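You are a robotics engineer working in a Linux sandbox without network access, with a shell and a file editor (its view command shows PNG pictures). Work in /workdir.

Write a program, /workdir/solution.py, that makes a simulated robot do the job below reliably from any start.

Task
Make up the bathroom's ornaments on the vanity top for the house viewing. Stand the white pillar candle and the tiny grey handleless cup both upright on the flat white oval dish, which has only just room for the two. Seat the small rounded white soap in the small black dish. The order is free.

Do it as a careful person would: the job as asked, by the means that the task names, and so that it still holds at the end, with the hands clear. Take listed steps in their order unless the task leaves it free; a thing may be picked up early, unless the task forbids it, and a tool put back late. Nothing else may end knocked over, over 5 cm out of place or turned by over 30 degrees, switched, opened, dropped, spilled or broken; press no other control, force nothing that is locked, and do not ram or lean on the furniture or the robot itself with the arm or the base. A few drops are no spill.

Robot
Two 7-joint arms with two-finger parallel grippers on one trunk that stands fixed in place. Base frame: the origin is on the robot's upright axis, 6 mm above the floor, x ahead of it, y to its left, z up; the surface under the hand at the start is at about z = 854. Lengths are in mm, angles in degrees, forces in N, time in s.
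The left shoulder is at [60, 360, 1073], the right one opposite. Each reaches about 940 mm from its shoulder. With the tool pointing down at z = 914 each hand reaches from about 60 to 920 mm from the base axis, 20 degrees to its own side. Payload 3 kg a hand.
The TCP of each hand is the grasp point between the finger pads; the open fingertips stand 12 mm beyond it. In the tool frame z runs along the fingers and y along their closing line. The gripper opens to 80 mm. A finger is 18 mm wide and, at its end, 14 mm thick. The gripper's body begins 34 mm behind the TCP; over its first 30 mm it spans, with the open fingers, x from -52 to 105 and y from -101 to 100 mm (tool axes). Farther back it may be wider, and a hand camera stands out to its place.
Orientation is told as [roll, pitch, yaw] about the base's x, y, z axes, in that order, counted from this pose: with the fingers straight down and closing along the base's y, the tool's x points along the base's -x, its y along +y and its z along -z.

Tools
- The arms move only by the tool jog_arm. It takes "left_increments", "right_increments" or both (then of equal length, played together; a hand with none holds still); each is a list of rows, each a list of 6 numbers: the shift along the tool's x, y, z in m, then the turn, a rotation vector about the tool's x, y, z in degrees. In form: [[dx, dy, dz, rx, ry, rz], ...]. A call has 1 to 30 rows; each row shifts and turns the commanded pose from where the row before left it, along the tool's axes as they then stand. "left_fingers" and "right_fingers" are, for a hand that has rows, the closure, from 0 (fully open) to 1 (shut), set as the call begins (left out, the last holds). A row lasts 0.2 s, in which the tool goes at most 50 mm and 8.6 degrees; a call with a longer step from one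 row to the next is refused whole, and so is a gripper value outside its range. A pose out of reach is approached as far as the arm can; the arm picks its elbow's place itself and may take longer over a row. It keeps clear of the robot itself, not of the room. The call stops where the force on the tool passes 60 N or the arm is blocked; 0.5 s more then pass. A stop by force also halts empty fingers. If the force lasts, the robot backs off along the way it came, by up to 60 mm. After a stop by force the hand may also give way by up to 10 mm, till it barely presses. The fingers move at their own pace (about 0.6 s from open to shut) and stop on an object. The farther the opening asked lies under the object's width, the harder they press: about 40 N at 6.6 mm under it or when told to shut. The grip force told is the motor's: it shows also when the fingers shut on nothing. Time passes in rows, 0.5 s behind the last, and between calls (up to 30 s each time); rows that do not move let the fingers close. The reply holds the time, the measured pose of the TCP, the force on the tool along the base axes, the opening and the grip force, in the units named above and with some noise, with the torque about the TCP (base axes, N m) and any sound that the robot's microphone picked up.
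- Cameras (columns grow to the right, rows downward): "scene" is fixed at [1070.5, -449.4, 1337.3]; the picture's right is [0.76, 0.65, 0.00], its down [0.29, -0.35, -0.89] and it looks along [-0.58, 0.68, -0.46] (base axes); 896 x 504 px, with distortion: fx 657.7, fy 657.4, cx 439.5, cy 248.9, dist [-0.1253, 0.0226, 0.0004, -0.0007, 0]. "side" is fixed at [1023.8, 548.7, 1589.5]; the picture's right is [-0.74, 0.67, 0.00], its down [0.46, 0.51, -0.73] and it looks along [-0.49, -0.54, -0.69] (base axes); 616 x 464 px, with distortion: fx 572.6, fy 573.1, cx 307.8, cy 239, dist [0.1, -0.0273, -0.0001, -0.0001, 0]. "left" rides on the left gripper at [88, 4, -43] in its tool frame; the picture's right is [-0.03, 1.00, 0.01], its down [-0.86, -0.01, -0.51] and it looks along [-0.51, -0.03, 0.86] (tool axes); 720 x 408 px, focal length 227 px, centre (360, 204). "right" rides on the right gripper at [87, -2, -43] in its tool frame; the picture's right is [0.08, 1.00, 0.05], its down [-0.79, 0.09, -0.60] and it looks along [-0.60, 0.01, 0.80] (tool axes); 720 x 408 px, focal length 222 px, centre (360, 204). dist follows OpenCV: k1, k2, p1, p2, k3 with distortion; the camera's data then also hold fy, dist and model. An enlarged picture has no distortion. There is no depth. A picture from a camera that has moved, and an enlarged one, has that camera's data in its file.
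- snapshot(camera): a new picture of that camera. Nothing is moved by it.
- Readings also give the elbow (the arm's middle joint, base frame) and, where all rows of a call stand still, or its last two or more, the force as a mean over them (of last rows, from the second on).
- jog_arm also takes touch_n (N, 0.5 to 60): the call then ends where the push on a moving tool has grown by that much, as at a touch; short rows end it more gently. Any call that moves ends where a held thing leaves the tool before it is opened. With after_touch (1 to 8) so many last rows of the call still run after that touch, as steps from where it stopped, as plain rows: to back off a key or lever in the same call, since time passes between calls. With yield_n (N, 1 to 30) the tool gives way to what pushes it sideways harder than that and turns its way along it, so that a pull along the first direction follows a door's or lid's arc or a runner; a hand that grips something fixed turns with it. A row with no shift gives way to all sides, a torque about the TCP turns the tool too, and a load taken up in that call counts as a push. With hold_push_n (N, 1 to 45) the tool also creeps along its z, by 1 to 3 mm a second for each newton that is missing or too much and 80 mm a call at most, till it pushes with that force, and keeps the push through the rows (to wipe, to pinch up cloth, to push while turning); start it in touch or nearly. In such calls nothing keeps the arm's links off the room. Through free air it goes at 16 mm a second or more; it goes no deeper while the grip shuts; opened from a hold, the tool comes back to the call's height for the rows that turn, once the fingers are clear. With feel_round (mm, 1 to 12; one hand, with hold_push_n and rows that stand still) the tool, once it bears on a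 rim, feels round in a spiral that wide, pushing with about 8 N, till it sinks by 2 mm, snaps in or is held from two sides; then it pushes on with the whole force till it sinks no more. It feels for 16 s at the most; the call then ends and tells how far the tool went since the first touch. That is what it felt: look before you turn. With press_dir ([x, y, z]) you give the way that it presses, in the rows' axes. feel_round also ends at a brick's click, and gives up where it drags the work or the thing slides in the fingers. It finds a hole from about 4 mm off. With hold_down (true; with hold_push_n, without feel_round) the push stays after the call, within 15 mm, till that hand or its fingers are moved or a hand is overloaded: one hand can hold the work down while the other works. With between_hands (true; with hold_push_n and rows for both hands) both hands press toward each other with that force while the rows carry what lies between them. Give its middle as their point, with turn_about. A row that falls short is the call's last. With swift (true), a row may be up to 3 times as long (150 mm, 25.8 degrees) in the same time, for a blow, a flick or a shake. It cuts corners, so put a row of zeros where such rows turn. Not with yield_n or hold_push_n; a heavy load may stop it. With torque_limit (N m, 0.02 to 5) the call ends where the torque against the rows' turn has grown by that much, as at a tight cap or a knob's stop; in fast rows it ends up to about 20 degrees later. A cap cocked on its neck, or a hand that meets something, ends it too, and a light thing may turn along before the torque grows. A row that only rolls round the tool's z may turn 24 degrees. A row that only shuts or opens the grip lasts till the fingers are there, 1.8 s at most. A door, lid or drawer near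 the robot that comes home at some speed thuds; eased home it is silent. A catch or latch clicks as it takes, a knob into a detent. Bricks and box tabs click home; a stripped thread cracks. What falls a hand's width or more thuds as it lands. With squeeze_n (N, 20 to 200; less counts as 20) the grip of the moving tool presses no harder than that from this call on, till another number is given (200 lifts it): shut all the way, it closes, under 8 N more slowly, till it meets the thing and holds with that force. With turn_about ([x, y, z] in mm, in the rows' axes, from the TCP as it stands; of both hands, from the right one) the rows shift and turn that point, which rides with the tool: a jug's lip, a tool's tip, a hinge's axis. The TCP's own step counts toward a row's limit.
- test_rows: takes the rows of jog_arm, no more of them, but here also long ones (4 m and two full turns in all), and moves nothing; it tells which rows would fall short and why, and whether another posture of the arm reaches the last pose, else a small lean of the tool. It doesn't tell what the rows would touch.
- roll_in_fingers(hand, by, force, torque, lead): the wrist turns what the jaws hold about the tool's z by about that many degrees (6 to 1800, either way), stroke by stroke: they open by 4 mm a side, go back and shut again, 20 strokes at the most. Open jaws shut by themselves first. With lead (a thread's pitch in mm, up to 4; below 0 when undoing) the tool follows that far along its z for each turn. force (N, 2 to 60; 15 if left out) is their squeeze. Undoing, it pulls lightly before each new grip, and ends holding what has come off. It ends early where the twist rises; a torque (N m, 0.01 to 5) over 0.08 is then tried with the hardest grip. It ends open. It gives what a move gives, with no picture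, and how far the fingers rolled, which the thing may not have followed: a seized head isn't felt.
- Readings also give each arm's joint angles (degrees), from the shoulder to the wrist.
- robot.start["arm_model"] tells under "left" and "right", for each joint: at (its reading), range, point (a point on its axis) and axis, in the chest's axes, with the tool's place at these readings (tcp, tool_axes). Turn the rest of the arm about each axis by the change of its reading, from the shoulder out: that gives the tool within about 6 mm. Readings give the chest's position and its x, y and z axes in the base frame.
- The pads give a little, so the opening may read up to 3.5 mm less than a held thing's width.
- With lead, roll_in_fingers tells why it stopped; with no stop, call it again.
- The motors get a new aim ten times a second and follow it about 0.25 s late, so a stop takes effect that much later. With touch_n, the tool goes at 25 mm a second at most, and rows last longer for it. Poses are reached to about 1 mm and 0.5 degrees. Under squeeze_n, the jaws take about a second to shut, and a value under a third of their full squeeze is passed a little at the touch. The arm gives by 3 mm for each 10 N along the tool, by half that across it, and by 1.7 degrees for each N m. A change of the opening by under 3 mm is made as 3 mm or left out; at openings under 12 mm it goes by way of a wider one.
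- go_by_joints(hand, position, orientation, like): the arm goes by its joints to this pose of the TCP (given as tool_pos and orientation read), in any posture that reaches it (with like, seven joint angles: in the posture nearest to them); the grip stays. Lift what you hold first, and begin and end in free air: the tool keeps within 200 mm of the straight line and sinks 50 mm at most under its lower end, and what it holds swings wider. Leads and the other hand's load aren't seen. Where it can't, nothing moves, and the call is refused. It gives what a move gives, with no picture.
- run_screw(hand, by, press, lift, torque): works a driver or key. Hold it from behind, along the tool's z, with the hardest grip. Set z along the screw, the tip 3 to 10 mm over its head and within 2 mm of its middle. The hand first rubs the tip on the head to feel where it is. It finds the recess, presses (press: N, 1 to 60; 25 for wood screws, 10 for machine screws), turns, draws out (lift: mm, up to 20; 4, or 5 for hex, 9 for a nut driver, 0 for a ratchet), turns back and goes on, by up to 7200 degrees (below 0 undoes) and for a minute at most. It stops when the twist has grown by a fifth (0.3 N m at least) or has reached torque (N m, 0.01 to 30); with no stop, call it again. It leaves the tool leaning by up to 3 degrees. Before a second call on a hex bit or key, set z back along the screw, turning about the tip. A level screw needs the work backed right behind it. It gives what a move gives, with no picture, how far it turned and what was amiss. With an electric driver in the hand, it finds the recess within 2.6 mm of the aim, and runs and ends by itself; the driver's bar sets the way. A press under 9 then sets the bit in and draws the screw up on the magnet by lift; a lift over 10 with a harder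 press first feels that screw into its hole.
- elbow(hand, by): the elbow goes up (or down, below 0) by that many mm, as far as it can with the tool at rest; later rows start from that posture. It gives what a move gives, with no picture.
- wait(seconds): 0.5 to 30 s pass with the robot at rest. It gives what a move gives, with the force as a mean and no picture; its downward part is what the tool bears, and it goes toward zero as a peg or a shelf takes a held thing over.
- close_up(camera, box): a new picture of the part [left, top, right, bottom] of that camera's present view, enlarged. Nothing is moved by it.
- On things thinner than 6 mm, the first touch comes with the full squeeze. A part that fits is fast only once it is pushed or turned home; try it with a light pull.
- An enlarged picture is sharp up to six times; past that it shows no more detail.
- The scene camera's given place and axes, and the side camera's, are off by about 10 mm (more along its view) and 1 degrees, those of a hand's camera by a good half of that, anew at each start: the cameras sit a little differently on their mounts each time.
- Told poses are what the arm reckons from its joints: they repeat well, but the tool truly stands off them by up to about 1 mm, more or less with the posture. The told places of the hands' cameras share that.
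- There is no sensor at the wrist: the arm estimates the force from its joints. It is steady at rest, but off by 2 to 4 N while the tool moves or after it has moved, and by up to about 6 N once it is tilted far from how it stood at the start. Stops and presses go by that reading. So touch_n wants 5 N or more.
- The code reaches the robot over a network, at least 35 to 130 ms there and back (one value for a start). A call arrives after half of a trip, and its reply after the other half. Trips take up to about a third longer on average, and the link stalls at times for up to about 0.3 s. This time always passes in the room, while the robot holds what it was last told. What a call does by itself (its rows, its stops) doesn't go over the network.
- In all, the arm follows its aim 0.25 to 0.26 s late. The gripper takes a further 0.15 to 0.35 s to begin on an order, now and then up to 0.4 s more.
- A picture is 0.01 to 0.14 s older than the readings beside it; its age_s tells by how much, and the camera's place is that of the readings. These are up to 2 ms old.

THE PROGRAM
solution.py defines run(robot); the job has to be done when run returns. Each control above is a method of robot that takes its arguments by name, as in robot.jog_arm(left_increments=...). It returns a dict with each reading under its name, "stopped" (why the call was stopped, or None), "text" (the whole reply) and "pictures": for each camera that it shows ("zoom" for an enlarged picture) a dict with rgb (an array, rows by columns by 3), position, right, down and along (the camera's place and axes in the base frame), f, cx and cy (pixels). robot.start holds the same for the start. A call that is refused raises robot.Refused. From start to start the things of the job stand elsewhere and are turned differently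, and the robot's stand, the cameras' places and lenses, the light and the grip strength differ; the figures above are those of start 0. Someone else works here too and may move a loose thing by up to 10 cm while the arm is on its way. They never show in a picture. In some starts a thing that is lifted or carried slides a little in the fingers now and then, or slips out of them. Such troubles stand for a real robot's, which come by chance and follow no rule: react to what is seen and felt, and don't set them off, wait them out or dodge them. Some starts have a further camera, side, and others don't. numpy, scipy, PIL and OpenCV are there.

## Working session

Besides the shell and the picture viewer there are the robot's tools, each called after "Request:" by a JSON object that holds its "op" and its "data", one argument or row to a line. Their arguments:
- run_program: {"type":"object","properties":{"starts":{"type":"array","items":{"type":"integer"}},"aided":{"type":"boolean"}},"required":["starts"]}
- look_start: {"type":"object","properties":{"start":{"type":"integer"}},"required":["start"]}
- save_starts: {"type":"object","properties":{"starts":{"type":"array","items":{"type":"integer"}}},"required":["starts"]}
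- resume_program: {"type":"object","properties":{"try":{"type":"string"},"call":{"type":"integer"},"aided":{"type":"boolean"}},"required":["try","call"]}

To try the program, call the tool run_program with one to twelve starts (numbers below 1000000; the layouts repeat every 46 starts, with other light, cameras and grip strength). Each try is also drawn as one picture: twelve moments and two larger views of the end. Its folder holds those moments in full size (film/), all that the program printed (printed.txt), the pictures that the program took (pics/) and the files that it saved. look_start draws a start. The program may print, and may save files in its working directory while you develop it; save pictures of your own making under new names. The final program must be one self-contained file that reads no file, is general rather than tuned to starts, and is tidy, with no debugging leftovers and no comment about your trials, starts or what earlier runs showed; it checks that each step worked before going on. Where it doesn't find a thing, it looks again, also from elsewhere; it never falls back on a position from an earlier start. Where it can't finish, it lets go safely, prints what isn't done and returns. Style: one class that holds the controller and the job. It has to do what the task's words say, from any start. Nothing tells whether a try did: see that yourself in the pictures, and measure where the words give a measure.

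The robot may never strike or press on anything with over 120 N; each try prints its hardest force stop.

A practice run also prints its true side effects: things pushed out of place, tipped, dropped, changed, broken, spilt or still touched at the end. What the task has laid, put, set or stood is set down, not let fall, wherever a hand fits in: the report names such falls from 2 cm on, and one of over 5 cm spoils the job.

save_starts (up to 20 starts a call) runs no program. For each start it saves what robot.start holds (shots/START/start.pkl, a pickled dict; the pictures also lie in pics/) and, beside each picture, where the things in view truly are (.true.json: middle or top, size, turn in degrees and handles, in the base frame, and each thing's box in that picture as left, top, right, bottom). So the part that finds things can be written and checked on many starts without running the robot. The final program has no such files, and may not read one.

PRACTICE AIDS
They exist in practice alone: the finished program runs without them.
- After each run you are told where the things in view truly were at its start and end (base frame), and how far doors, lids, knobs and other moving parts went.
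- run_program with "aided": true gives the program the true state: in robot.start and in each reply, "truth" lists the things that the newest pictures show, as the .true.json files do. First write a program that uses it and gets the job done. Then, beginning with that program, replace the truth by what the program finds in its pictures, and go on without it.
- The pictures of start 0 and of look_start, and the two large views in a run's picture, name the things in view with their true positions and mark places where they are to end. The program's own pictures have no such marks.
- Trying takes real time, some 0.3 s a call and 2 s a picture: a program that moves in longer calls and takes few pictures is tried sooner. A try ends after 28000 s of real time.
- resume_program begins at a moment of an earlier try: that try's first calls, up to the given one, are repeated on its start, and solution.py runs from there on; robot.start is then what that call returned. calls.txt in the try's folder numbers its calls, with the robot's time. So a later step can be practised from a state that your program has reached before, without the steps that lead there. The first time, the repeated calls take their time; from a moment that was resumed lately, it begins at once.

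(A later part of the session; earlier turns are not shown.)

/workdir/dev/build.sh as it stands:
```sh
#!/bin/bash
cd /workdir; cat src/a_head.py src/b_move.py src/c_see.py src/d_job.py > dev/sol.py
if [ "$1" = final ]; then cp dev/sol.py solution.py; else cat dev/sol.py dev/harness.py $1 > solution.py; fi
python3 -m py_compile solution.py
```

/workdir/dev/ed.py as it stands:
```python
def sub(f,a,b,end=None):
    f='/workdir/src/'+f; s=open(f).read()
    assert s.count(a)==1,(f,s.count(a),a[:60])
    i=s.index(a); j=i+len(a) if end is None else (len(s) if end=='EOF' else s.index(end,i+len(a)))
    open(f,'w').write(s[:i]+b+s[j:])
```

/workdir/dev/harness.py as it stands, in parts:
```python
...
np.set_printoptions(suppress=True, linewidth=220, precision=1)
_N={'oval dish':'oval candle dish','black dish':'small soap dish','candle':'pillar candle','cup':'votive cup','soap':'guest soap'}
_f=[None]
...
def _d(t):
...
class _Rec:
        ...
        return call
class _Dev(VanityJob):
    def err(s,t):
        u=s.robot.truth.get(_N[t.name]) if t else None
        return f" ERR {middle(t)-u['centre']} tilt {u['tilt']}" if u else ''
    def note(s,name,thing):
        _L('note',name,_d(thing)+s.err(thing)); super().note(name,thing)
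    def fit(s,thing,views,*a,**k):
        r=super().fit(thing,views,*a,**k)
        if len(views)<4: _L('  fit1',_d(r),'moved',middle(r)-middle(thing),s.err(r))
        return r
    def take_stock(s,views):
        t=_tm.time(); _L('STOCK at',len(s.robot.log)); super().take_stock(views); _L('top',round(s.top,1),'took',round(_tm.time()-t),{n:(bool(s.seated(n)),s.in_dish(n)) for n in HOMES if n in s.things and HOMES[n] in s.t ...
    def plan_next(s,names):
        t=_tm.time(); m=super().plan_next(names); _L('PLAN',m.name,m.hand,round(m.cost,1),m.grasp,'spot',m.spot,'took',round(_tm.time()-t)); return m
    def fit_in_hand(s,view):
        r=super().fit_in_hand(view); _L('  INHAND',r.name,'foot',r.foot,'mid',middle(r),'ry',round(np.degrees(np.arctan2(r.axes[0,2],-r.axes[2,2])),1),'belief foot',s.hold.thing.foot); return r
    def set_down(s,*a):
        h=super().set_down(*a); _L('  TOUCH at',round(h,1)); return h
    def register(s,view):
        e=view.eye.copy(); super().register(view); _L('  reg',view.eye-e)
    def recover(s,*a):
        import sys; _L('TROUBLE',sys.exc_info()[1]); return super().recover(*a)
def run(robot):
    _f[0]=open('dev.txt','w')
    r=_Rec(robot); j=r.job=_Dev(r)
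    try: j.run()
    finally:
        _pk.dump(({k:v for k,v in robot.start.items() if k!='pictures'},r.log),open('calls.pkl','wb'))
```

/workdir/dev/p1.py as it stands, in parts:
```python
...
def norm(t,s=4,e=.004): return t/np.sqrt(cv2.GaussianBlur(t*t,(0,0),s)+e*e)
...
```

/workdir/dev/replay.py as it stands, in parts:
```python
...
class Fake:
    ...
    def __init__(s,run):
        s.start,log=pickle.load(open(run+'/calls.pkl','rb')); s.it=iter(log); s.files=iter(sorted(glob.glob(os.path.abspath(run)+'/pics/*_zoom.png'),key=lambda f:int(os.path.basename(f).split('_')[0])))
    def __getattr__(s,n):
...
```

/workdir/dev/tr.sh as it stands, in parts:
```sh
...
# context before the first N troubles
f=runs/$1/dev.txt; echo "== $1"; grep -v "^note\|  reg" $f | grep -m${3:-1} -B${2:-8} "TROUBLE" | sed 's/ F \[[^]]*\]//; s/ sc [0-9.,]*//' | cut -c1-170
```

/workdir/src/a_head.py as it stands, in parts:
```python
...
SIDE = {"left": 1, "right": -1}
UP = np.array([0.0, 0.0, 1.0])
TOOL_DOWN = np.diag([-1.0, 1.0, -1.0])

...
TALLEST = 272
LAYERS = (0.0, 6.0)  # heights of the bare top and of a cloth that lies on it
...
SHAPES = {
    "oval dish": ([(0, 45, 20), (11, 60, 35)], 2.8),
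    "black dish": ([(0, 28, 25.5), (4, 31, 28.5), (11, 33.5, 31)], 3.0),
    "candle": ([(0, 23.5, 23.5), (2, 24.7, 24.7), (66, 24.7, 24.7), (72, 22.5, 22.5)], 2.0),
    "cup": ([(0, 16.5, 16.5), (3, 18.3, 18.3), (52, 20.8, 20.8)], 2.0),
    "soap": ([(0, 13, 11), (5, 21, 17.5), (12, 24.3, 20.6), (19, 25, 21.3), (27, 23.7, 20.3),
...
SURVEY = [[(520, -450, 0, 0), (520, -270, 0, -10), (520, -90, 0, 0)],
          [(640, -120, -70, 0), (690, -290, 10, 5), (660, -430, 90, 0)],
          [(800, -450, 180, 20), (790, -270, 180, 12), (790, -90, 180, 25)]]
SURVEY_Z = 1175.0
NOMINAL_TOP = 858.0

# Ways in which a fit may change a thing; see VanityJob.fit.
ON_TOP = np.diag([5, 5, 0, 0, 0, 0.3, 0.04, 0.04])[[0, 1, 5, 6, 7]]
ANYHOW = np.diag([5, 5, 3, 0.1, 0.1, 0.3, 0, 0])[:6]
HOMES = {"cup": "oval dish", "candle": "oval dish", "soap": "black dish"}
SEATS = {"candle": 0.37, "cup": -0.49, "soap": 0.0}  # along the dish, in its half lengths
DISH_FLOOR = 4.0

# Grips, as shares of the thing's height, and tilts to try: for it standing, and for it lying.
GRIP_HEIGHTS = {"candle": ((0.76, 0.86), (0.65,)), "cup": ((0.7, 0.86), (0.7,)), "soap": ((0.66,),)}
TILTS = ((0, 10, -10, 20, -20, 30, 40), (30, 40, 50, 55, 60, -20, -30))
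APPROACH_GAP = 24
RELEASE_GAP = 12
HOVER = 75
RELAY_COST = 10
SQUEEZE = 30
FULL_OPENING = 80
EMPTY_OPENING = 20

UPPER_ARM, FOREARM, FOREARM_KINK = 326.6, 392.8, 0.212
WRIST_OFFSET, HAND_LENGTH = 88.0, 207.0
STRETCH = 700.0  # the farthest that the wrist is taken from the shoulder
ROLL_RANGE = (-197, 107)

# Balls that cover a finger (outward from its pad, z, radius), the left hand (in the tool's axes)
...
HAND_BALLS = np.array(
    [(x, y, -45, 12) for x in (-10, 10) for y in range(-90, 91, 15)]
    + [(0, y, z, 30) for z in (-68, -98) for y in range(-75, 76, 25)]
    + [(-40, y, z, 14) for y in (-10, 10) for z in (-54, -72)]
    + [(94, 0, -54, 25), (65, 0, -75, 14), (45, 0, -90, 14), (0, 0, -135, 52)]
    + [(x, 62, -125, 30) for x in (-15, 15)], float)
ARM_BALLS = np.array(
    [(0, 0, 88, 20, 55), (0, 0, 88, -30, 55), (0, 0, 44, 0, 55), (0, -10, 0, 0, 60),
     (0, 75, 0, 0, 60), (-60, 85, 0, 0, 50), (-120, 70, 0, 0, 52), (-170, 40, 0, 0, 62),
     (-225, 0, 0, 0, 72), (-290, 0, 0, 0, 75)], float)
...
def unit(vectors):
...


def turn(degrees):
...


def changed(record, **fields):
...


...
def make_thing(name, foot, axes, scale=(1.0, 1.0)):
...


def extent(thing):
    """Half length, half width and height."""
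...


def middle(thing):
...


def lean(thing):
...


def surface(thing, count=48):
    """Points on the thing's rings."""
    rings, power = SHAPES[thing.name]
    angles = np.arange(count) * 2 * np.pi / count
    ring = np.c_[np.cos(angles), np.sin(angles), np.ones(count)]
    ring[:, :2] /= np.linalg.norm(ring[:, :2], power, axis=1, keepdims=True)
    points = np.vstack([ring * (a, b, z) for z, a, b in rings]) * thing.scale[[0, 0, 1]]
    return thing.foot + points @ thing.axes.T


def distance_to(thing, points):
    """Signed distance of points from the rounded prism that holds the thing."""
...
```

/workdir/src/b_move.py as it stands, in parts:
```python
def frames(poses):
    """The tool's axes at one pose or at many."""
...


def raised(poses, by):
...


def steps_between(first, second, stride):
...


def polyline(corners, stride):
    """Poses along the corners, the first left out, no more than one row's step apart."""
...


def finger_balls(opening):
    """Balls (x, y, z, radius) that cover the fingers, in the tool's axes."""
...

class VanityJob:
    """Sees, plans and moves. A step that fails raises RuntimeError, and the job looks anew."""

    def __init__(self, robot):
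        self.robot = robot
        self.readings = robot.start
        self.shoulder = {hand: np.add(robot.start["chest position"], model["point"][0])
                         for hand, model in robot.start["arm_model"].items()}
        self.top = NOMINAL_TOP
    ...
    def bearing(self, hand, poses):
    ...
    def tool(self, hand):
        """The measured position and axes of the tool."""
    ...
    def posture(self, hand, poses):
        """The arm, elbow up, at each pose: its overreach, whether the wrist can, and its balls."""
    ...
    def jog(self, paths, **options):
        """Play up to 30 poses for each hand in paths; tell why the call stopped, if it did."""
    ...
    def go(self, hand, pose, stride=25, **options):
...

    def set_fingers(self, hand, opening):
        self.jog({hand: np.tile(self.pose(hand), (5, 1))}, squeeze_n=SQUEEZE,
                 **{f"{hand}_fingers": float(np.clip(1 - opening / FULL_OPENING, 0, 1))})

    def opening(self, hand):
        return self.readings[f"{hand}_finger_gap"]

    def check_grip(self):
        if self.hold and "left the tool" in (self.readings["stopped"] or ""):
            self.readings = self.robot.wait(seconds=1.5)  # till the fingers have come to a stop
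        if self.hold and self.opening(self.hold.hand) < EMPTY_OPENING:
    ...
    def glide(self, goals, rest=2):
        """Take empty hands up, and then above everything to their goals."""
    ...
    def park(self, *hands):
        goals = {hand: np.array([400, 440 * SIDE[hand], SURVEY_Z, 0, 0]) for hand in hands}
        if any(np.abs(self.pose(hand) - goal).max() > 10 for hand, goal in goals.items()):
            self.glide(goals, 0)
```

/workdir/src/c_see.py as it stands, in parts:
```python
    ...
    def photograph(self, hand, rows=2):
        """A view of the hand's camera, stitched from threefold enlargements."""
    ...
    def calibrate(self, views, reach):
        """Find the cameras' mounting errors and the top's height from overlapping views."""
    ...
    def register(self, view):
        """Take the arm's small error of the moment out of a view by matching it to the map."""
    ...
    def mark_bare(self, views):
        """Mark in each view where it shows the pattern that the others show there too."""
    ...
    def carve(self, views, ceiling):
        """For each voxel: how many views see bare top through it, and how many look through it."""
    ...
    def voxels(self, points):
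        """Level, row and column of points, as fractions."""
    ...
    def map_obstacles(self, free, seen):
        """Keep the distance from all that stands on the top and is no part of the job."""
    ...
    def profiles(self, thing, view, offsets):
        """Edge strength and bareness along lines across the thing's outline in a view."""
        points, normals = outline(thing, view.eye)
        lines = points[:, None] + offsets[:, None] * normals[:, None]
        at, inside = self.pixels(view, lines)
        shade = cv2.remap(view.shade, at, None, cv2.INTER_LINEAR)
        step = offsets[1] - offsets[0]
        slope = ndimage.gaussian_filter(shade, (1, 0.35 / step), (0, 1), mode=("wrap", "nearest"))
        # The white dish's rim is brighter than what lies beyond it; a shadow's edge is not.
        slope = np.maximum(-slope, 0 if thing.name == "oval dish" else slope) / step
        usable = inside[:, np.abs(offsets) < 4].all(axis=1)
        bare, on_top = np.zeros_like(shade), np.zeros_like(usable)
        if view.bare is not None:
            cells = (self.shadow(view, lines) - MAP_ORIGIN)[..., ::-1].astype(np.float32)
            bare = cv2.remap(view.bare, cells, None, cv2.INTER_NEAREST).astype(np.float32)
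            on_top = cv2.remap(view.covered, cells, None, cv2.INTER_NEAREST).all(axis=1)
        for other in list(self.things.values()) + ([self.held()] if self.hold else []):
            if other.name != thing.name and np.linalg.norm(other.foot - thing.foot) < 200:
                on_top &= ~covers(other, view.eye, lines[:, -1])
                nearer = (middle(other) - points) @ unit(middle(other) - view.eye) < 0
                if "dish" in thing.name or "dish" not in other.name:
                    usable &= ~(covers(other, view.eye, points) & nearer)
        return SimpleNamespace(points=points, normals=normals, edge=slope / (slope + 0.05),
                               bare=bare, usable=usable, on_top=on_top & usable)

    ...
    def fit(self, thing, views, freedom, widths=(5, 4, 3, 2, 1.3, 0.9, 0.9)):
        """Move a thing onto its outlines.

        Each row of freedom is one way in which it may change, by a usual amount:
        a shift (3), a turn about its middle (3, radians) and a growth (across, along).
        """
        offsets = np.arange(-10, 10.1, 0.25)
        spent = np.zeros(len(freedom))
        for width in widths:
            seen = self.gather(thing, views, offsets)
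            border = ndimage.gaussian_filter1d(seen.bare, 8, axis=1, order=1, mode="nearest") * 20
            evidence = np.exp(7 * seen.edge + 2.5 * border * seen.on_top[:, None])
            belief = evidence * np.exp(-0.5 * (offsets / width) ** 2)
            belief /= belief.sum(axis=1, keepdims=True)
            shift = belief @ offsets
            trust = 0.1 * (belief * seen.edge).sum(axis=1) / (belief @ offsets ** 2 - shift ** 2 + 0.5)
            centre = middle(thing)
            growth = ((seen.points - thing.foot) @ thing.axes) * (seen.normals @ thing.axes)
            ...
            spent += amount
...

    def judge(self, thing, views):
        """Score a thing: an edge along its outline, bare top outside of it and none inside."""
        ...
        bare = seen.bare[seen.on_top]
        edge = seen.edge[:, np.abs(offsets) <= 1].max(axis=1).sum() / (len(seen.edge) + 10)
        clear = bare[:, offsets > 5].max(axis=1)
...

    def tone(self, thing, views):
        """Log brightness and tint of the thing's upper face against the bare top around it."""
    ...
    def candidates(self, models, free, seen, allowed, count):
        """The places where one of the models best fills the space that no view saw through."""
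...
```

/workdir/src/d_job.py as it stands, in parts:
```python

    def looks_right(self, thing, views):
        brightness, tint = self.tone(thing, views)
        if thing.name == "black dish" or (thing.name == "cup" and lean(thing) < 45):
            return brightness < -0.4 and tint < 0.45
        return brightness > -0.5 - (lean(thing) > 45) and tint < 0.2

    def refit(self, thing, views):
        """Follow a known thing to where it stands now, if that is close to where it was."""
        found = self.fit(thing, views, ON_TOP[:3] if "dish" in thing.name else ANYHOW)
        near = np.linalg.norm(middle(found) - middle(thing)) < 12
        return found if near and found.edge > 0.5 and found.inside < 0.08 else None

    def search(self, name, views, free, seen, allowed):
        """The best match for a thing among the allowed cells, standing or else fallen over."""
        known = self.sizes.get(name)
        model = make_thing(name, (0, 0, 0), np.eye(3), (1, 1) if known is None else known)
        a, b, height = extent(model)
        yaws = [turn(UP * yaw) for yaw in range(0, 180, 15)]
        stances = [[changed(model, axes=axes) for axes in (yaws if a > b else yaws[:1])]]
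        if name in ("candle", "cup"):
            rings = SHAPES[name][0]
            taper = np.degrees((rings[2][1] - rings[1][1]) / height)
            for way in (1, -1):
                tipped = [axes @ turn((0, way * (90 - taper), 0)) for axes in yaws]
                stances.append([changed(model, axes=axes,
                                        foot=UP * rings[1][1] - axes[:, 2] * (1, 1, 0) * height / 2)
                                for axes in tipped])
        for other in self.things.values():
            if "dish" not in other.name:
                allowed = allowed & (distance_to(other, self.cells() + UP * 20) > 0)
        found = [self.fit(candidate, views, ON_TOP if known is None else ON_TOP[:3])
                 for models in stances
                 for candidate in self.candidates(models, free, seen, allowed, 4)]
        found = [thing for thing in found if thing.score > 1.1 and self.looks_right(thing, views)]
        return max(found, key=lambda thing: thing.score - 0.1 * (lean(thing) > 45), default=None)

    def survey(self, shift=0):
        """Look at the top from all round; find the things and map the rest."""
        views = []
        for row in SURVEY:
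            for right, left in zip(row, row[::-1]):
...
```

```bash
cd /workdir/dev && cat > e_.py <<'E'
from ed import sub
sub('a_head.py','''NOMINAL_TOP = 858.0
''','''SURVEY_SHIFTS = (0, 45, -30)
PARK = (380, 470)
NOMINAL_TOP = 858.0
''')
sub('a_head.py','''ON_TOP = np.diag''','''UNMEASURED = np.diag([5, 5, 0, 0, 0, 0.3, 0.04, 0.04])[[0, 1, 5, 6, 7]]
SLIDING = UNMEASURED[:3]
ANYHOW = np.diag([5, 5, 3, 0.1, 0.1, 0.3, 0, 0])[:6]
LEVEL = ANYHOW[[0, 1, 2, 5]]

''',end='HOMES =')
sub('a_head.py','''# Grips, as shares''','''# Grips, as shares of the thing's height, and tilts to try: for it standing, and for it lying.
GRIP_HEIGHTS = {"candle": ((0.76, 0.86), (0.62,)), "cup": ((0.66, 0.84), (0.68,)), "soap": ((0.64,),)}
TILTS = ((0, 10, -10, 20, -20, 30, 40), (-25, 0, 15, -15, 30, 48, 55))
STANDING_TILTS = (-28, 62)  # beyond these the hand would meet the top before its load does
SAFE_LEAN = 15  # let go at this lean, a thing still settles upright
APPROACH_GAP = 24
RELEASE_GAP = 12
FULL_OPENING = 80
EMPTY_OPENING = 20
SQUEEZE = 30
HOVER = 75
LIFT = 30
RELAY_COST = 10
ROUNDS = 16

''',end='UPPER_ARM, FOREARM')
sub('a_head.py','''def surface(thing''','''def is_lying(thing):
    return lean(thing) > 45 and thing.name != "soap"


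def moved(thing, source, target):
    """The thing, carried along from one frame (position, axes) to another."""
    spin = target[1] @ source[1].T
    return changed(thing, foot=target[0] + spin @ (thing.foot - source[0]), axes=spin @ thing.axes)


def surface(thing''')
sub('a_head.py','''TOOL_DOWN = np''','''BASE = (np.zeros(3), np.eye(3))
TOOL_DOWN = np''')
sub('b_move.py','''    def set_fingers(self''','''    def set_fingers(self, hand, opening):
        self.jog({hand: np.tile(self.pose(hand), (5, 1))}, squeeze_n=SQUEEZE,
                 **{f"{hand}_fingers": float(np.clip(1 - opening / FULL_OPENING, 0, 1))})
        for _ in range(4):
            arrived = abs(self.opening(hand) - min(opening, FULL_OPENING)) < 3.2
            if arrived or (opening == 0 and self.readings[f"{hand}_grip_force"] > 10):
                break
            self.readings = self.robot.wait(seconds=0.5)

''',end='    def opening')
sub('b_move.py','''np.array([400, 440 * SIDE[hand], SURVEY_Z, 0, 0])''','''np.array([PARK[0], PARK[1] * SIDE[hand], SURVEY_Z, 0, 0])''')
sub('c_see.py','''        slope = ndimage.gaussian_filter(shade''','''        slope = ndimage.gaussian_filter(shade, (1.5, 0.35 / step), (0, 1),
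                                        mode=("wrap", "nearest")) / step
''',end='        usable = inside')
sub('c_see.py','edge=slope / (slope + 0.05),','edge=slope / (np.abs(slope) + 0.05),')
sub('c_see.py','"""Edge strength and bareness','"""Signed edge strength and bareness')
sub('c_see.py','''            evidence = np.exp(7 * seen.edge +''','''            # The white dish's rim is mostly brighter than what lies beyond it; a shadow is not.
            edge = np.maximum(-seen.edge, 0 if thing.name == "oval dish" else seen.edge)
            evidence = np.exp(7 * edge +''')
sub('c_see.py','(belief * seen.edge)','(belief * edge)')
sub('c_see.py','edge = seen.edge[:, np.abs(offsets) <= 1].max(axis=1).sum() / (len(seen.edge) + 10)','edge = np.abs(seen.edge[:, np.abs(offsets) <= 1.5]).max(axis=1).sum() / (len(seen.edge) + 4)')
open('/workdir/src/d_job.py','w').write('''
    def looks_right(self, thing, views):
        brightness, tint = self.tone(thing, views)
        if thing.name == "black dish" or (thing.name == "cup" and not is_lying(thing)):
            return brightness < -0.4 and tint < 0.45
        return brightness > -0.5 - is_lying(thing) and tint < 0.2

    def measure(self, thing, views):
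        """Fit a thing of known size, which may stand on a dish or lean on its rim."""
        if "dish" in thing.name:
            return self.fit(thing, views, SLIDING)
        if thing.name == "soap":
            return self.fit(thing, views, LEVEL)
        thing = self.fit(self.fit(thing, views, ANYHOW), views, ANYHOW)
        if lean(thing) > 3:
            return thing
        return self.fit(changed(thing, axes=np.eye(3)), views, LEVEL, (1.3, 0.9, 0.9))

    def search(self, name, views, free, seen):
        """The best match for a thing anywhere on the top, standing or else fallen over."""
        model = make_thing(name, (0, 0, 0), np.eye(3), self.sizes.get(name, (1, 1)))
        a, b, height = extent(model)
        yaws = [turn(UP * yaw) for yaw in range(0, 180, 15)]
        stances = [[changed(model, axes=axes) for axes in (yaws if a > b else yaws[:1])]]
        if name in ("candle", "cup"):
            rings = SHAPES[name][0]
            taper = np.degrees((rings[2][1] - rings[1][1]) / height)
            for way in (1, -1):
                tipped = [axes @ turn((0, way * (90 - taper), 0)) for axes in yaws]
                stances.append([changed(model, axes=axes,
                                        foot=UP * rings[1][1] - axes[:, 2] * (1, 1, 0) * height / 2)
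                                for axes in tipped])
        allowed = self.cells()[..., 0] < 1020
        for other in self.things.values():
            if "dish" not in other.name and "dish" not in name:
                allowed &= distance_to(other, self.cells() + UP * 20) > 0
        found = [self.fit(candidate, views, SLIDING if name in self.sizes else UNMEASURED)
                 for models in stances
                 for candidate in self.candidates(models, free, seen, allowed, 4)]
        if name in self.sizes:
            found = [self.measure(thing, views)
                     for thing in sorted(found, key=lambda thing: thing.score)[-3:]]
        found = [thing for thing in found if thing.score > 1.15 and self.looks_right(thing, views)]
        return max(found, key=lambda thing: thing.score, default=None)

    def survey(self, shift):
        """Look at the top from all round; find the things and map the rest."""
        views = []
        for row in SURVEY:
            for right, left in zip(row, row[::-1]):
                goals = {hand: np.array([x - abs(shift), -SIDE[hand] * (y - shift), SURVEY_Z,
                                         -SIDE[hand] * yaw, tilt])
                         for hand, (x, y, yaw, tilt) in (("left", left), ("right", right))}
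                self.glide(goals, 5)
                views += [self.photograph(hand) for hand in SIDE]
        self.take_stock(views)

    def take_stock(self, views):
        if self.pattern is None:
            self.calibrate(views, 45)
        self.calibrate(views, 6)
        self.pattern = [(0, 0) for _ in LAYERS]
        self.mark_bare(views)
        free, seen = self.carve(views, TALLEST)
        for name, thing in list(self.things.items()):
            found = self.measure(thing, views)
            stayed = np.linalg.norm(middle(found) - middle(thing)) < 8 and found.score > 1.2
            self.note(name, found if stayed else None)
        for name in SHAPES:
            if name not in self.things:
                self.note(name, self.search(name, views, free, seen))
        self.map_obstacles(free, seen)

    def note(self, name, thing):
        self.things.pop(name, None)
        if thing:
            self.things[name] = thing
            self.sizes[name] = thing.scale

    def look(self, hand):
        view = self.photograph(hand, 3)
        self.register(view)
        self.mark_bare([view])
        return view

    def confirm(self, thing, view):
        """Check in one view that a thing is where it is thought to be; return it as seen."""
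        found = self.judge(thing, [view]) if "dish" in thing.name else self.fit(thing, [view], SLIDING)
        if found.edge < 0.55 or np.linalg.norm(middle(found) - middle(thing)) > 5:
            raise RuntimeError(f"the {thing.name} is not where it should be")
        return found

    # ---- Planning ----

    def risk(self, hand, poses, opening, things, target=None, load=None):
        """A cost for each pose that grows as the robot nears anything; infinite where it can't be.

        The fingers, but not the rest of the hand, may touch the target.
        """
        overreach, able, arm = self.posture(hand, poses)
        cost = np.where(able & (overreach < 1), (np.maximum(overreach + 25, 0) / 10) ** 2, np.inf)
        ok = np.isfinite(cost)
        balls = np.vstack([HAND_BALLS * (1, SIDE[hand], 1, 1), finger_balls(opening)])
        if load:
            balls = np.vstack([balls, np.pad(surface(load, 8), ((0, 0), (0, 1)))])
        centres = poses[ok, None, :3] + balls[:, :3] @ frames(poses)[ok].transpose(0, 2, 1)
        centres = np.concatenate([centres, arm[ok]], axis=1)
        radii = np.r_[balls[:, 3], ARM_BALLS[:, 4]]
        room = ndimage.map_coordinates(self.room, np.moveaxis(self.voxels(centres), -1, 0),
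                                       order=1, mode="nearest")
        parked = np.linalg.norm(centres[..., :2] - (PARK[0], -SIDE[hand] * PARK[1]), axis=-1) - 120
        gaps = [(room - radii - 2) / 2, 2 * (centres[..., 2] - self.top - radii),
                np.maximum(parked, SURVEY_Z - 20 - centres[..., 2]) - radii]
        gaps += [distance_to(thing, centres) - radii for thing in things if thing is not target]
        if target:
            gaps.append((distance_to(target, centres) - radii)[:, :len(HAND_BALLS)])
        for gap in gaps:
            gap = gap.min(axis=1)
            cost[ok] += np.where(gap > 1, 20 * np.exp(-np.maximum(gap, 0) / 3.5), np.inf)
        return cost

    def clearing(self, things):
        """For each cell of the top, the distance from the nearest thing, obstacle or edge."""
        points = self.cells() + UP * 8
        return np.min([self.elbow_room] + [distance_to(thing, points) for thing in things], axis=0)

    def free_spots(self, room, near, count):
        """Roomy points of the top, well apart and not far from a given one."""
        cells = self.cells()
        worth = np.minimum(room, 110) - 0.2 * np.linalg.norm(cells[..., :2] - near, axis=-1)
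        worth[room < 45] = -np.inf
        spots = []
        while len(spots) < count and np.isfinite(worth.max()):
            spots.append(cells[np.unravel_index(worth.argmax(), worth.shape)])
            worth[np.linalg.norm(cells - spots[-1], axis=-1) < 90] = -np.inf
        return spots

    def poses_at(self, hand, point, yaws, tilt):
        """Poses at a point for every turn of the wrist that gives one of the yaws, modulo 180."""
        yaws = np.add.outer(np.mod(yaws, 180), (-360, -180, 0, 180)).ravel()
        rolls = SIDE[hand] * (yaws - self.bearing(hand, point))
        return np.array([(*point, yaw, tilt)
                         for yaw in yaws[(rolls > ROLL_RANGE[0] - 30) & (rolls < ROLL_RANGE[1] + 30)]])

    def grasps(self, hand, thing, others):
        """For each way to hold a thing: the height of the grip on it, the tilt at which it then
        stands upright, and the poses with their costs."""
        a, b, height = extent(thing)
        lying = is_lying(thing)
        axis = thing.axes[:, 2] if lying else UP
        lengthwise = thing.axes[:, 2 if lying else 0]
        heading = np.degrees(np.arctan2(lengthwise[1], lengthwise[0]))
        ways = []
        for share, tilt in product(GRIP_HEIGHTS[thing.name][lying], TILTS[lying]):
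            point = middle(thing) + thing.axes[:, 2] * (share - 0.5) * height + UP * 3 * lying
            poses = self.poses_at(hand, point, heading + np.arange(0, 1 if lying else 180, 15), tilt)
            costs = self.risk(hand, poses, 2 * a + APPROACH_GAP, others, thing)
            costs += (tilt / 25) ** 2 + 4 * (share - GRIP_HEIGHTS[thing.name][lying][0])
            askew = np.radians(poses[:, 3] - heading)
            costs += (a > b) * (1.5 * np.abs(np.sin(2 * askew)) + np.abs(np.sin(askew)))
            held = axis @ frames(poses)
            uprights = np.round(np.degrees(np.arctan2(held[:, 0], -held[:, 2])))
            for upright in np.unique(uprights[np.isfinite(costs)]):
                chosen = (uprights == upright) & np.isfinite(costs)
                ways.append((share * height, upright, poses[chosen], costs[chosen]))
        return ways

    def placings(self, hand, thing, point, tilt, others):
        """The poses at which a thing can be let go with the tool at a point, and their costs."""
        poses = self.poses_at(hand, point, np.arange(0, 180, 10), tilt)
        return poses, self.risk(hand, poses, 2 * extent(thing)[0] + RELEASE_GAP, others,
                                self.things.get(HOMES[thing.name]))

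    def plan_standing(self, thing, foot, others):
        """The cheapest way for one hand to stand a thing on the foot point."""
        best = NO_MOVE
        for hand in SIDE:
            for height, upright, grasps, grasp_costs in self.grasps(hand, thing, others):
                tilt = np.clip(upright, *STANDING_TILTS)
                if abs(tilt - upright) > SAFE_LEAN or grasp_costs.min() >= best.cost:
                    continue
                places, costs = self.placings(hand, thing, foot + UP * height, tilt, others)
                costs = (np.add.outer(grasp_costs, costs) + abs(tilt - upright) / 5
                         + np.abs(np.subtract.outer(grasps[:, 3], places[:, 3])) / 200)
                if costs.min() < best.cost:
                    best = changed(NO_MOVE, cost=costs.min(), name=thing.name, hand=hand, foot=foot,
                                   grasp=grasps[costs.min(axis=1).argmin()])
        return best

    def plan_righting(self, thing, spots, others):
        """Stand a fallen thing on a free spot, or first lay it there in a better direction."""
        best = cheapest(self.plan_standing(thing, spot, others) for spot in spots)
        for hand in SIDE:
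            ways = self.grasps(hand, thing, others)
            if not ways or best.cost < 2.5 * RELAY_COST:
                continue
            _, _, grasps, costs = min(ways, key=lambda way: way[3].min())
            grasp, spent = grasps[costs.argmin()], costs.min() + RELAY_COST
            for spot in spots[:3]:
                places = self.placings(hand, thing, np.r_[spot[:2], grasp[2]], grasp[4], others)
                for place, cost in list(zip(*places))[::3]:
                    if spent + cost < best.cost:
                        laid = moved(thing, (grasp[:3], frames(grasp)), (place[:3], frames(place)))
                        cost += spent + self.plan_standing(laid, spot, others).cost
                        best = cheapest([best, changed(NO_MOVE, cost=cost, name=thing.name,
                                                       hand=hand, grasp=grasp, place=place)])
        return best

    def plan_thing(self, thing, others):
        """The next move of a thing: home, or to a spot from where it can be taken better."""
        spots = self.free_spots(self.clearing(others), (640, 0), 5)
        if is_lying(thing):
            return self.plan_righting(thing, spots, others)
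        home = self.home(thing.name)
        best = changed(self.plan_standing(thing, home, others), final=True)
        for spot in spots:
            if best.cost > RELAY_COST:
                first = self.plan_standing(thing, spot, others)
                onward = self.plan_standing(changed(thing, foot=spot, axes=np.eye(3)), home, others)
                best = cheapest([best, changed(first, cost=first.cost + RELAY_COST + onward.cost)])
        return best

    def plan_next(self, names):
        """The first move of the cheapest order, which also settles the candle's end of its dish."""
        options = []
        for end in self.open_ends():
            self.candle_end, plans = end, {}
            for order in permutations(names):
                moves = []
                for count, name in enumerate(order):
                    done = frozenset(order[:count])
                    if (name, done) not in plans:
                        others = [changed(thing, foot=self.home(other), axes=np.eye(3))
                                  if other in done else thing
                                  for other, thing in self.things.items() if other != name]
                        plans[name, done] = self.plan_thing(self.things[name], others)
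                    moves.append(plans[name, done])
                if np.isfinite(moves[0].cost):
                    options.append(changed(moves[0], cost=sum(min(m.cost, 1000) for m in moves)))
        return cheapest(options)

    def travel(self, hand, goal):
        """Go to a pose by the best way through a lattice: high up if empty, else low over bare top."""
        start, load = self.pose(hand), self.hold and self.hold.thing
        across = unit(np.r_[start[1] - goal[1], goal[0] - start[0], 0, 0, 0])
        levels = np.arange(min(start[2], goal[2]), SURVEY_Z + (80 if load else 10), 20)
        poses = (np.linspace(start, goal, steps_between(start, raised(goal, start[2] - goal[2]), 20) + 1)
                 [:, None, None] + np.arange(-260, 261, 20)[:, None, None] * across).repeat(len(levels), 2)
        poses[..., 2] = levels
        costs = np.reshape([self.risk(hand, stage.reshape(-1, 5), self.opening(hand),
                                      self.things.values(), load=load) for stage in poses],
                           poses.shape[:3])
        if load:
            beneath = ndimage.map_coordinates(self.clearing(self.things.values()), np.moveaxis(
                self.voxels(poses[..., :3])[..., 1:], -1, 0), order=1)
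            costs += (levels - levels[0]) / 10 + 3 * np.exp(-np.maximum(beneath, 0) / 30)
        else:
            costs += np.clip(self.top + 200 - levels, 0, None) / 50
        ends = [(stage, poses.shape[1] // 2, np.abs(levels - pose[2]).argmin())
                for stage, pose in ((0, start), (len(poses) - 1, goal))]
        costs[ends[0][:2]] = np.minimum(costs[ends[0][:2]], 100)
        costs[ends[1]] = 0
        nodes = shortest_way(costs, *ends)
        if not nodes:
            raise RuntimeError(f"there is no clear way for the {hand} hand")
        corners = [start] + [poses[node] for node in nodes[1:-1]] + [goal]
        self.follow({hand: polyline(corners, 15 if load else 36)}, 4)

    # ---- The job ----

    def in_dish(self, name):
        """A thing's foot in the axes of its dish."""
        dish = self.things[HOMES[name]]
        return (self.things[name].foot - dish.foot) @ dish.axes

    def open_ends(self):
        """The ends of the oval dish (1, -1) that the candle may still take."""
        for name, way in (("candle", 1), ("cup", -1)):
            if self.seated(name):
                return [way * np.sign(self.in_dish(name)[0])]
        return [1, -1]

    def home(self, name):
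        """The point of its dish's floor on which a thing is to stand."""
        dish = self.things[HOMES[name]]
        along = self.candle_end * SEATS[name] * extent(dish)[0]
        return dish.foot + dish.axes @ (along, 0, DISH_FLOOR)

    def seated(self, name):
        if name not in self.things or HOMES[name] not in self.things:
            return False
        along, across, _ = self.in_dish(name)
        seat = abs(SEATS[name]) * extent(self.things[HOMES[name]])[0]
        return np.hypot(abs(along) - seat, across) < PLAY[name] and lean(self.things[name]) < 3

    def held(self):
        """The held thing in the base frame."""
        return moved(self.hold.thing, BASE, self.tool(self.hold.hand))

    def fit_between_pads(self, hand, thing, view):
        """A thing between the fingers as the view shows it, in the tool's axes."""
        axes = self.tool(hand)[1]
        freedom = np.zeros((4, 8))
        freedom[:3, :3], freedom[3, 3:6] = (axes * (4, 1, 6)).T, 0.15 * axes[:, 1]
        found = self.fit(thing, [view], freedom[:3 if thing.name == "soap" else 4])
        return moved(found, self.tool(hand), BASE)

    def allow_for_slide(self, view):
        """Follow the held thing if it has moved in the fingers; a plain sinking is left to touch."""
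        hold = self.hold
        now = self.fit_between_pads(hold.hand, self.held(), view)
        sideways = np.cross(now.foot - hold.seen.foot, now.axes[:, 2])[1]
        swing = np.degrees(np.linalg.norm(now.axes[:, 2] - hold.seen.axes[:, 2]))
        if now.edge > 0.55 and (abs(sideways) > 1.8 or swing > 3):
            hold.thing = moved(hold.thing, (hold.seen.foot * (1, 0, 1), hold.seen.axes),
                               (now.foot * (1, 0, 1), now.axes))
            hold.seen = now

    def pick(self, move):
        hand, thing = move.hand, self.things[move.name]
        a, b, height = extent(thing)
        self.park(*(other for other in SIDE if other != hand))
        self.set_fingers(hand, 2 * a + APPROACH_GAP)
        self.travel(hand, raised(move.grasp, HOVER))
        self.confirm(thing, self.look(hand))
        self.go(hand, move.grasp, 5, touch_n=12)
        view = self.look(hand)
        self.confirm(thing, view)
        seen = self.fit_between_pads(hand, thing, view)
        self.set_fingers(hand, 0)
        if not min(2 * b, height) - 9 < self.opening(hand) < 2 * a + 4:
            self.set_fingers(hand, self.opening(hand) + RELEASE_GAP)
            raise RuntimeError(f"the fingers missed the {thing.name}")
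        gripped = moved(self.things.pop(thing.name), self.tool(hand), BASE)
        gripped.foot[1] -= middle(gripped)[1]
        self.hold = SimpleNamespace(hand=hand, thing=gripped, seen=seen, grasp=move.grasp)
        self.go(hand, raised(move.grasp, LIFT), 8)

    def pose_to_stand(self, foot, yaw):
        """The pose of the tool at which the held thing stands on the foot point."""
        thing = self.hold.thing
        upright = np.degrees(np.arctan2(thing.axes[0, 2], -thing.axes[2, 2]))
        pose = np.r_[foot, yaw, np.clip(upright, *STANDING_TILTS)]
        pose[:3] -= frames(pose) @ thing.foot
        return pose

    def best_placing(self, points, tilt):
        """The best pose for letting go of the held thing with the tool at one of the points."""
        hand, now = self.hold.hand, self.pose(self.hold.hand)
        poses, costs = map(np.concatenate, zip(*(
            self.placings(hand, self.hold.thing, point, tilt, self.things.values())
            for point in points)))
        costs += np.linalg.norm(poses - now, axis=1) / 200
        if np.isinf(costs.min()):
            raise RuntimeError(f"there is no room to set the {self.hold.thing.name} down")
        return poses[costs.argmin()]

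    def lower(self, pose):
        """Sink toward a pose, and a little beyond, till the held thing is felt to stand."""
        hand = self.hold.hand
        for _ in range(6):
            height = self.pose(hand)[2] - pose[2]
            levels = np.r_[np.arange(height - 4, 12, -8), np.arange(min(height - 1, 10), -10, -1.5)]
            if len(levels) == 0:
                break
            touched = self.jog({hand: np.array([raised(pose, z) for z in levels[:30]])}, touch_n=5)
            self.check_grip()
            reached = self.pose(hand)[2] - pose[2]
            if touched and (reached < 1.5 or height - reached < 0.7):
                return True
        return False

    def release(self):
        hand, thing, self.hold = self.hold.hand, self.held(), None
        self.set_fingers(hand, 2 * extent(thing)[0] + RELEASE_GAP)
        self.go(hand, raised(self.pose(hand), HOVER), 10, rest=4)
        return thing

    def put_down(self, pose):
        """Leave the held thing at a pose in the stance in which it was found."""
        self.travel(self.hold.hand, raised(pose, LIFT))
        self.lower(pose)
        return self.release()

    def stand(self, move):
        """Stand the held thing on the move's foot point."""
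        rough = self.pose_to_stand(move.foot, 0)
        yaw = self.best_placing([np.r_[move.foot[:2], rough[2]]], rough[4])[3]
        self.travel(move.hand, raised(self.pose_to_stand(move.foot, yaw), LIFT))
        view = self.look(move.hand)
        self.allow_for_slide(view)
        if move.final:
            self.confirm(self.things[HOMES[move.name]], view)
        pose = self.pose_to_stand(move.foot, yaw)
        self.go(move.hand, raised(pose, LIFT - 3), 8, rest=3)
        if not self.lower(pose):
            raise RuntimeError(f"the {move.name} found nothing to stand on")
        thing = self.release()
        heading = np.degrees(np.arctan2(thing.axes[1, 0], thing.axes[0, 0]))
        return changed(thing, foot=move.foot, axes=turn(UP * heading))

    def transfer(self, move):
        self.pick(move)
        self.things[move.name] = self.stand(move) if move.place is None else self.put_down(move.place)
        self.things[move.name] = self.confirm(self.things[move.name], self.look(move.hand))

    def free_the_hand(self):
        """Set a held thing down on bare top, well away from its dish, or failing that where it is."""
        if not self.hold:
            return
        hand, grasp = self.hold.hand, self.hold.grasp
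        from_dish = distance_to(self.things[HOMES[self.hold.thing.name]], self.cells()) - 90
        room = np.minimum(self.clearing(self.things.values()), from_dish)
        spots = self.free_spots(room, self.pose(hand)[:2], 6) or [grasp]
        try:
            self.go(hand, raised(self.pose(hand), max(grasp[2] + LIFT - self.pose(hand)[2], 0)), 8)
            self.put_down(self.best_placing([np.r_[spot[:2], grasp[2]] for spot in spots], grasp[4]))
        except RuntimeError as trouble:
            print(f"Setting down on the spot: {trouble}.")
            if self.hold:
                self.lower(raised(self.pose(hand), grasp[2] - self.pose(hand)[2]))
                self.release()

    def work(self):
        """Bring things home for as long as all goes as planned; tell whether any could be taken."""
        for count in range(len(HOMES)):
            names = [name for name, dish in HOMES.items()
                     if name in self.things and dish in self.things and not self.seated(name)]
            move = self.plan_next(names) if names else NO_MOVE
            if np.isinf(move.cost):
                return count > 0
            self.transfer(move)
            if not self.seated(move.name):
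                break
        return True

    def run(self):
        idle = 0
        for remaining in reversed(range(ROUNDS)):
            try:
                self.free_the_hand()
                self.survey(SURVEY_SHIFTS[idle])
                if all(map(self.seated, HOMES)) or not remaining:
                    break
                idle = 0 if self.work() else idle + 1
                if idle == len(SURVEY_SHIFTS):
                    break
            except RuntimeError as trouble:
                print(f"Looking again: {trouble}.")
        try:
            self.free_the_hand()
            self.park(*SIDE)
        except RuntimeError as trouble:
            print(f"The hands are not parked: {trouble}.")
        for name, dish in HOMES.items():
            if not self.seated(name):
                missing = [item for item in (name, dish) if item not in self.things]
                print(f"Not done: the {name} is not on the {dish}"
                      + "".join(f"; the {item} was not found" for item in missing) + ".")


def run(robot):
    VanityJob(robot).run()
''')
sub('a_head.py','''DISH_FLOOR = 4.0
''','''PLAY = {"candle": 4.5, "cup": 6.0, "soap": 9.0}  # how far from its seat a thing may end
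DISH_FLOOR = 4.0
''')
sub('a_head.py','''UPPER_ARM, FOREARM''','''# A move takes a thing at the grasp pose and stands it on a foot point or lays it at a place pose.
NO_MOVE = SimpleNamespace(cost=np.inf, name=None, hand=None, grasp=None, foot=None, place=None,
                          final=False)

UPPER_ARM, FOREARM''')
sub('b_move.py','''class VanityJob:''','''def cheapest(moves):
    return min(moves, key=lambda move: move.cost, default=NO_MOVE)


def shortest_way(costs, start, goal):
    """The cheapest chain of neighbouring nodes through a 3D lattice, or none."""
    offsets = np.array(list(product((-1, 0, 1), repeat=3)))
    lengths = np.linalg.norm(offsets, axis=1)
    total = np.full(costs.shape, np.inf)
    total[goal] = 0
    while True:
        better = costs + ndimage.grey_erosion(total, structure=-lengths.reshape(3, 3, 3))
        if not (better < total).any():
            break
        total = np.minimum(total, better)
    if np.isinf(total[start]):
        return []
    total, nodes = np.pad(total, 1, constant_values=np.inf), [start]
    while nodes[-1] != goal:
        ahead = total[tuple((offsets + nodes[-1] + 1).T)] + np.where(lengths > 0, lengths, np.inf)
        nodes.append(tuple(offsets[ahead.argmin()] + nodes[-1]))
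    return nodes


class VanityJob:''')
E
python3 e_.py
python3 - <<'E'
s=open('/workdir/dev/harness.py').read()
i=s.index('class _Dev')
s=s[:i]+'''class _Dev(VanityJob):
    def err(s,t):
        u=s.robot.truth.get(_N[t.name]) if t else None
        return f" ERR {middle(t)-u['centre']} tilt {u['tilt']}" if u else ''
    def note(s,name,thing):
        _L('note',name,_d(thing)+s.err(thing)); super().note(name,thing)
    def looks_right(s,t,views):
        r=super().looks_right(t,views); _L('  cand',_d(t),np.array(s.tone(t,views)).round(2).tolist(),r); return r
    def confirm(s,t,view):
        r=s.judge(t,[view]) if 'dish' in t.name else s.fit(t,[view],SLIDING)
        _L('  CONFIRM',_d(r),'moved',middle(r)-middle(t),s.err(r)); return super().confirm(t,view)
    def take_stock(s,views):
        t=_tm.process_time(); _L('STOCK at',len(s.robot.log)); super().take_stock(views); _L('top',round(s.top,1),'took',round(_tm.process_time()-t),' '.join(f'{n} {bool(s.seated(n))} {s.in_dish(n)}' for n in HOMES if n in s.things and HOMES[n] in s.things))
    def plan_next(s,names):
        t=_tm.process_time(); m=super().plan_next(names); _L('PLAN',m.name,m.hand,round(m.cost,1),m.grasp,'foot',m.foot,'place',m.place,m.final,'took',round(_tm.process_time()-t)); return m
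    def fit_between_pads(s,h,t,view):
        r=super().fit_between_pads(h,t,view); _L('  INHAND',r.name,'foot',r.foot,'mid',middle(r),'ry',round(np.degrees(np.arctan2(r.axes[0,2],-r.axes[2,2])),1),f'e{r.edge:.2f}'); return r
    def allow_for_slide(s,view):
        b=s.hold.thing; super().allow_for_slide(view)
        if s.hold.thing is not b: _L('  SLIDE',b.foot,'->',s.hold.thing.foot)
    def lower(s,pose):
        r=super().lower(pose); _L('  TOUCH',r,(s.pose(s.hold.hand)-pose)[:3]); return r
    def travel(s,hand,goal):
        s._t=_tm.process_time(); s._tr=True; super().travel(hand,goal)
    def follow(s,paths,*a,**k):
        if getattr(s,'_tr',0):
            s._tr=False; (h,p),=paths.items()
            _L('  ROUTE','load' if s.hold else 'empty','rows',len(p),'len',round(np.linalg.norm(np.diff(p[:,:3],axis=0),axis=1).sum()),'direct',round(np.linalg.norm(p[0,:3]-p[-1,:3])),'rise',round(p[:,2].max()-max(p[0,2],p[-1,2])),'risk',round(s.risk(h,p,s.opening(h),s.things.values(),load=s.hold and s.hold.thing).max(),1),'took',round(_tm.process_time()-s._t,1))
        super().follow(paths,*a,**k)
_print=print
def _L(*a):
    _print(*a,file=_f[0],flush=True)
def print(*a):
    _L('TROUBLE',*a); _print(*a)
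def run(robot):
    _f[0]=open('dev.txt','w')
    r=_Rec(robot); j=r.job=_Dev(r)
    try: j.run()
    finally:
        _pk.dump(({k:v for k,v in robot.start.items() if k!='pictures'},r.log),open('calls.pkl','wb'))
'''
open('/workdir/dev/harness.py','w').write(s)
E
./build.sh; cd ..; time python3 dev/replay.py runs/005_start3 | cut -c1-170
```

```text
/workdir/runs/005_start3 log over
   #1 1.2 l n3 [512.9, 163.2, 1174.7] [0.0, 0.0, 0.0] F [0.7, -0.8, -1.9] gap 80.0 0.0  
   #2 2.2 r n2 [543.6, -318.9, 1175.2] [0.0, -0.1, 0.0] F [-1.2, 0.9, -1.2] gap 80.0 0.0  
STOCK at 120
  cand oval dish mid [706.8  75.7 869.4] yaw 124 lean 0.0 sc 1.00,0.98 e0.80 o0.84 i0.00 [0.17000000178813934, 0.009999999776482582] True
note oval dish oval dish mid [706.8  75.7 869.4] yaw 124 lean 0.0 sc 1.00,0.98 e0.80 o0.84 i0.00 ERR [-0.2  0.7 -0.6] tilt 0
  cand black dish mid [ 628.9 -359.9  869.6] yaw 46 lean 0.0 sc 0.86,1.01 e0.45 o0.77 i0.01 [-0.10000000149011612, 0.009999999776482582] False
  cand black dish mid [ 748.4 -293.1  869.5] yaw 3 lean 0.0 sc 0.98,1.00 e0.87 o0.82 i0.00 [-1.059999942779541, 0.1899999976158142] True
  cand black dish mid [692.7  97.3 869.4] yaw 34 lean 0.0 sc 1.04,0.97 e0.56 o0.87 i0.00 [0.10999999940395355, 0.009999999776482582] False
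note black dish black dish mid [ 748.4 -293.1  869.5] yaw 3 lean 0.0 sc 0.98,1.00 e0.87 o0.82 i0.00 ERR [ 0.4 -0.1 -0.5] tilt 0
  cand candle mid [577.   21.5 900.3] yaw -3 lean 0.0 sc 1.01,1.01 e0.67 o0.84 i0.00 [0.09000000357627869, 0.0] True
note candle candle mid [577.   21.5 900.3] yaw -3 lean 0.0 sc 1.01,1.01 e0.67 o0.84 i0.00 ERR [-0.   0.5 -1.7] tilt 0
  cand cup mid [691.8 200.1 889.3] yaw -1 lean 0.0 sc 0.98,0.97 e0.77 o0.84 i0.00 [-1.0199999809265137, 0.05000000074505806] True
  cand cup mid [ 626.6 -356.9  883.4] yaw 33 lean 87.2 sc 1.06,0.87 e0.50 o0.92 i0.02 [-0.17000000178813934, 0.0] True
  cand cup mid [774.7 541.2 883.7] yaw 34 lean 87.2 sc 1.06,1.07 e0.63 o0.58 i0.00 [-0.9200000166893005, 0.38999998569488525] False
  cand cup mid [ 628.  -356.   883.5] yaw 30 lean 87.2 sc 1.06,0.91 e0.49 o0.92 i0.04 [-0.12999999523162842, 0.009999999776482582] True
note cup cup mid [691.8 200.1 889.3] yaw -1 lean 0.0 sc 0.98,0.97 e0.77 o0.84 i0.00 ERR [-0.2  0.1 -0.7] tilt 0
  cand soap mid [ 626.3 -356.5  882.2] yaw 46 lean 0.0 sc 1.02,0.98 e0.64 o0.91 i0.00 [0.07999999821186066, 0.009999999776482582] True
  cand soap mid [ 744.4 -288.3  876.7] yaw 20 lean 0.0 sc 1.14,0.69 e0.72 o0.74 i0.00 [-1.059999942779541, 0.1599999964237213] False
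note soap soap mid [ 626.3 -356.5  882.2] yaw 46 lean 0.0 sc 1.02,0.98 e0.64 o0.91 i0.00 ERR [ 0.3  0.5 -0.8] tilt 0
top 864.0 took 17 cup False [111.3 -57.6   0. ] candle False [ 28.2 137.8   0. ] soap False [-124.9  -57.5    0. ]
PLAN cup left 1.6 [ 691.8  200.1  897.4 -120.6    0. ] foot [690.2 100.1 868. ] place None True took 1

real	0m20.656s
user	0m20.716s
sys	0m0.795s
```

```bash
cd /workdir/dev && cat > e_.py <<'E'
from ed import sub
sub('d_job.py','"""The best match for a thing anywhere on the top, standing or else fallen over."""','"""The good matches for a thing anywhere on the top, standing or else fallen over."""')
sub('d_job.py','''        found = [thing for thing in found if thing.score > 1.15''','''        return [thing for thing in found if thing.score > 1.2 and self.looks_right(thing, views)]

''',end='    def survey')
sub('d_job.py','''        for name in SHAPES:
            if name not in self.things:''','''        for _ in range(2):  # once a thing is known, those that it partly hides are found better
            matches = [thing for name in SHAPES if name not in self.things
                       for thing in self.search(name, views, free, seen)]
            for thing in sorted(matches, key=lambda thing: -thing.score):
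                if not any(exclude(thing, other) for other in self.things.values()):
                    self.note(thing.name, thing)
''',end='        self.map_obstacles')
sub('d_job.py','''    def looks_right(self, thing, views):
        brightness, tint = self.tone(thing, views)
''','''    def looks_right(self, thing, views):
        brightness, tint = self.tone(thing, views)
        if np.abs(thing.scale - 1).max() > 0.2:
            return False
''')
sub('a_head.py','''def surface(thing''','''def exclude(first, second):
    """Whether two matches cannot both be true."""
    alike = ("dish" in first.name) == ("dish" in second.name)
    return first.name == second.name or (alike and np.linalg.norm(middle(first) - middle(second)) < 35)


def surface(thing''')
E
python3 e_.py; sed -i "s/np.array(s.tone(t,views)).round(2).tolist()/'tone %.2f %.2f'%s.tone(t,views)/" harness.py; ./build.sh
cat > rep.py <<'E'
"""rep.py runs... : compact verdict per run from the harness log"""
import sys,pickle,re,numpy as np,os
np.set_printoptions(suppress=True,precision=1)
for run in sorted(sys.argv[1:],key=lambda r:(r.split('_')[0],int(r.split('start')[-1].strip('/')))):
    s,log=pickle.load(open(run+'/calls.pkl','rb')); T={}
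    for rep in [s]+[e[2] for e in log]:
        for t in rep.get('truth') or []: T[t['name']]=t
    out=os.path.basename(run)
    for n,d in (('pillar candle','oval candle dish'),('votive cup','oval candle dish'),('guest soap','small soap dish')):
        if n in T:
            a=np.radians(T[d]['yaw']); v=np.subtract(T[n]['centre'],T[d]['centre'])
            out+=f" {n.split()[1]} ({abs(v[0]*np.cos(a)+v[1]*np.sin(a)):.0f},{-v[0]*np.sin(a)+v[1]*np.cos(a):.0f},{v[2]:.0f}) t{T[n]['tilt']}"
    L=open(run+'/dev.txt').read()
    c=[(float(m[2]),m[1]) for m in re.finditer(r'CONFIRM (\w+) .* e([\d.]+) ',L)]
    r=[(int(m[1]),float(m[2])) for m in re.finditer(r'ROUTE load.* rise (-?\d+) risk (\S+)',L)]
    print(out,'| surveys',L.count('STOCK'),'minconf',min(c,default=0),'rise',[x[0] for x in r],'risk',max([float(x) for x in re.findall(r'ROUTE.* risk (\S+)',L)],default=0),'plan',re.findall(r'PLAN \w+ \w+ (\S+)',L)[:1],'slides',L.count('SLIDE'))
E
```

```text
(no output)
```

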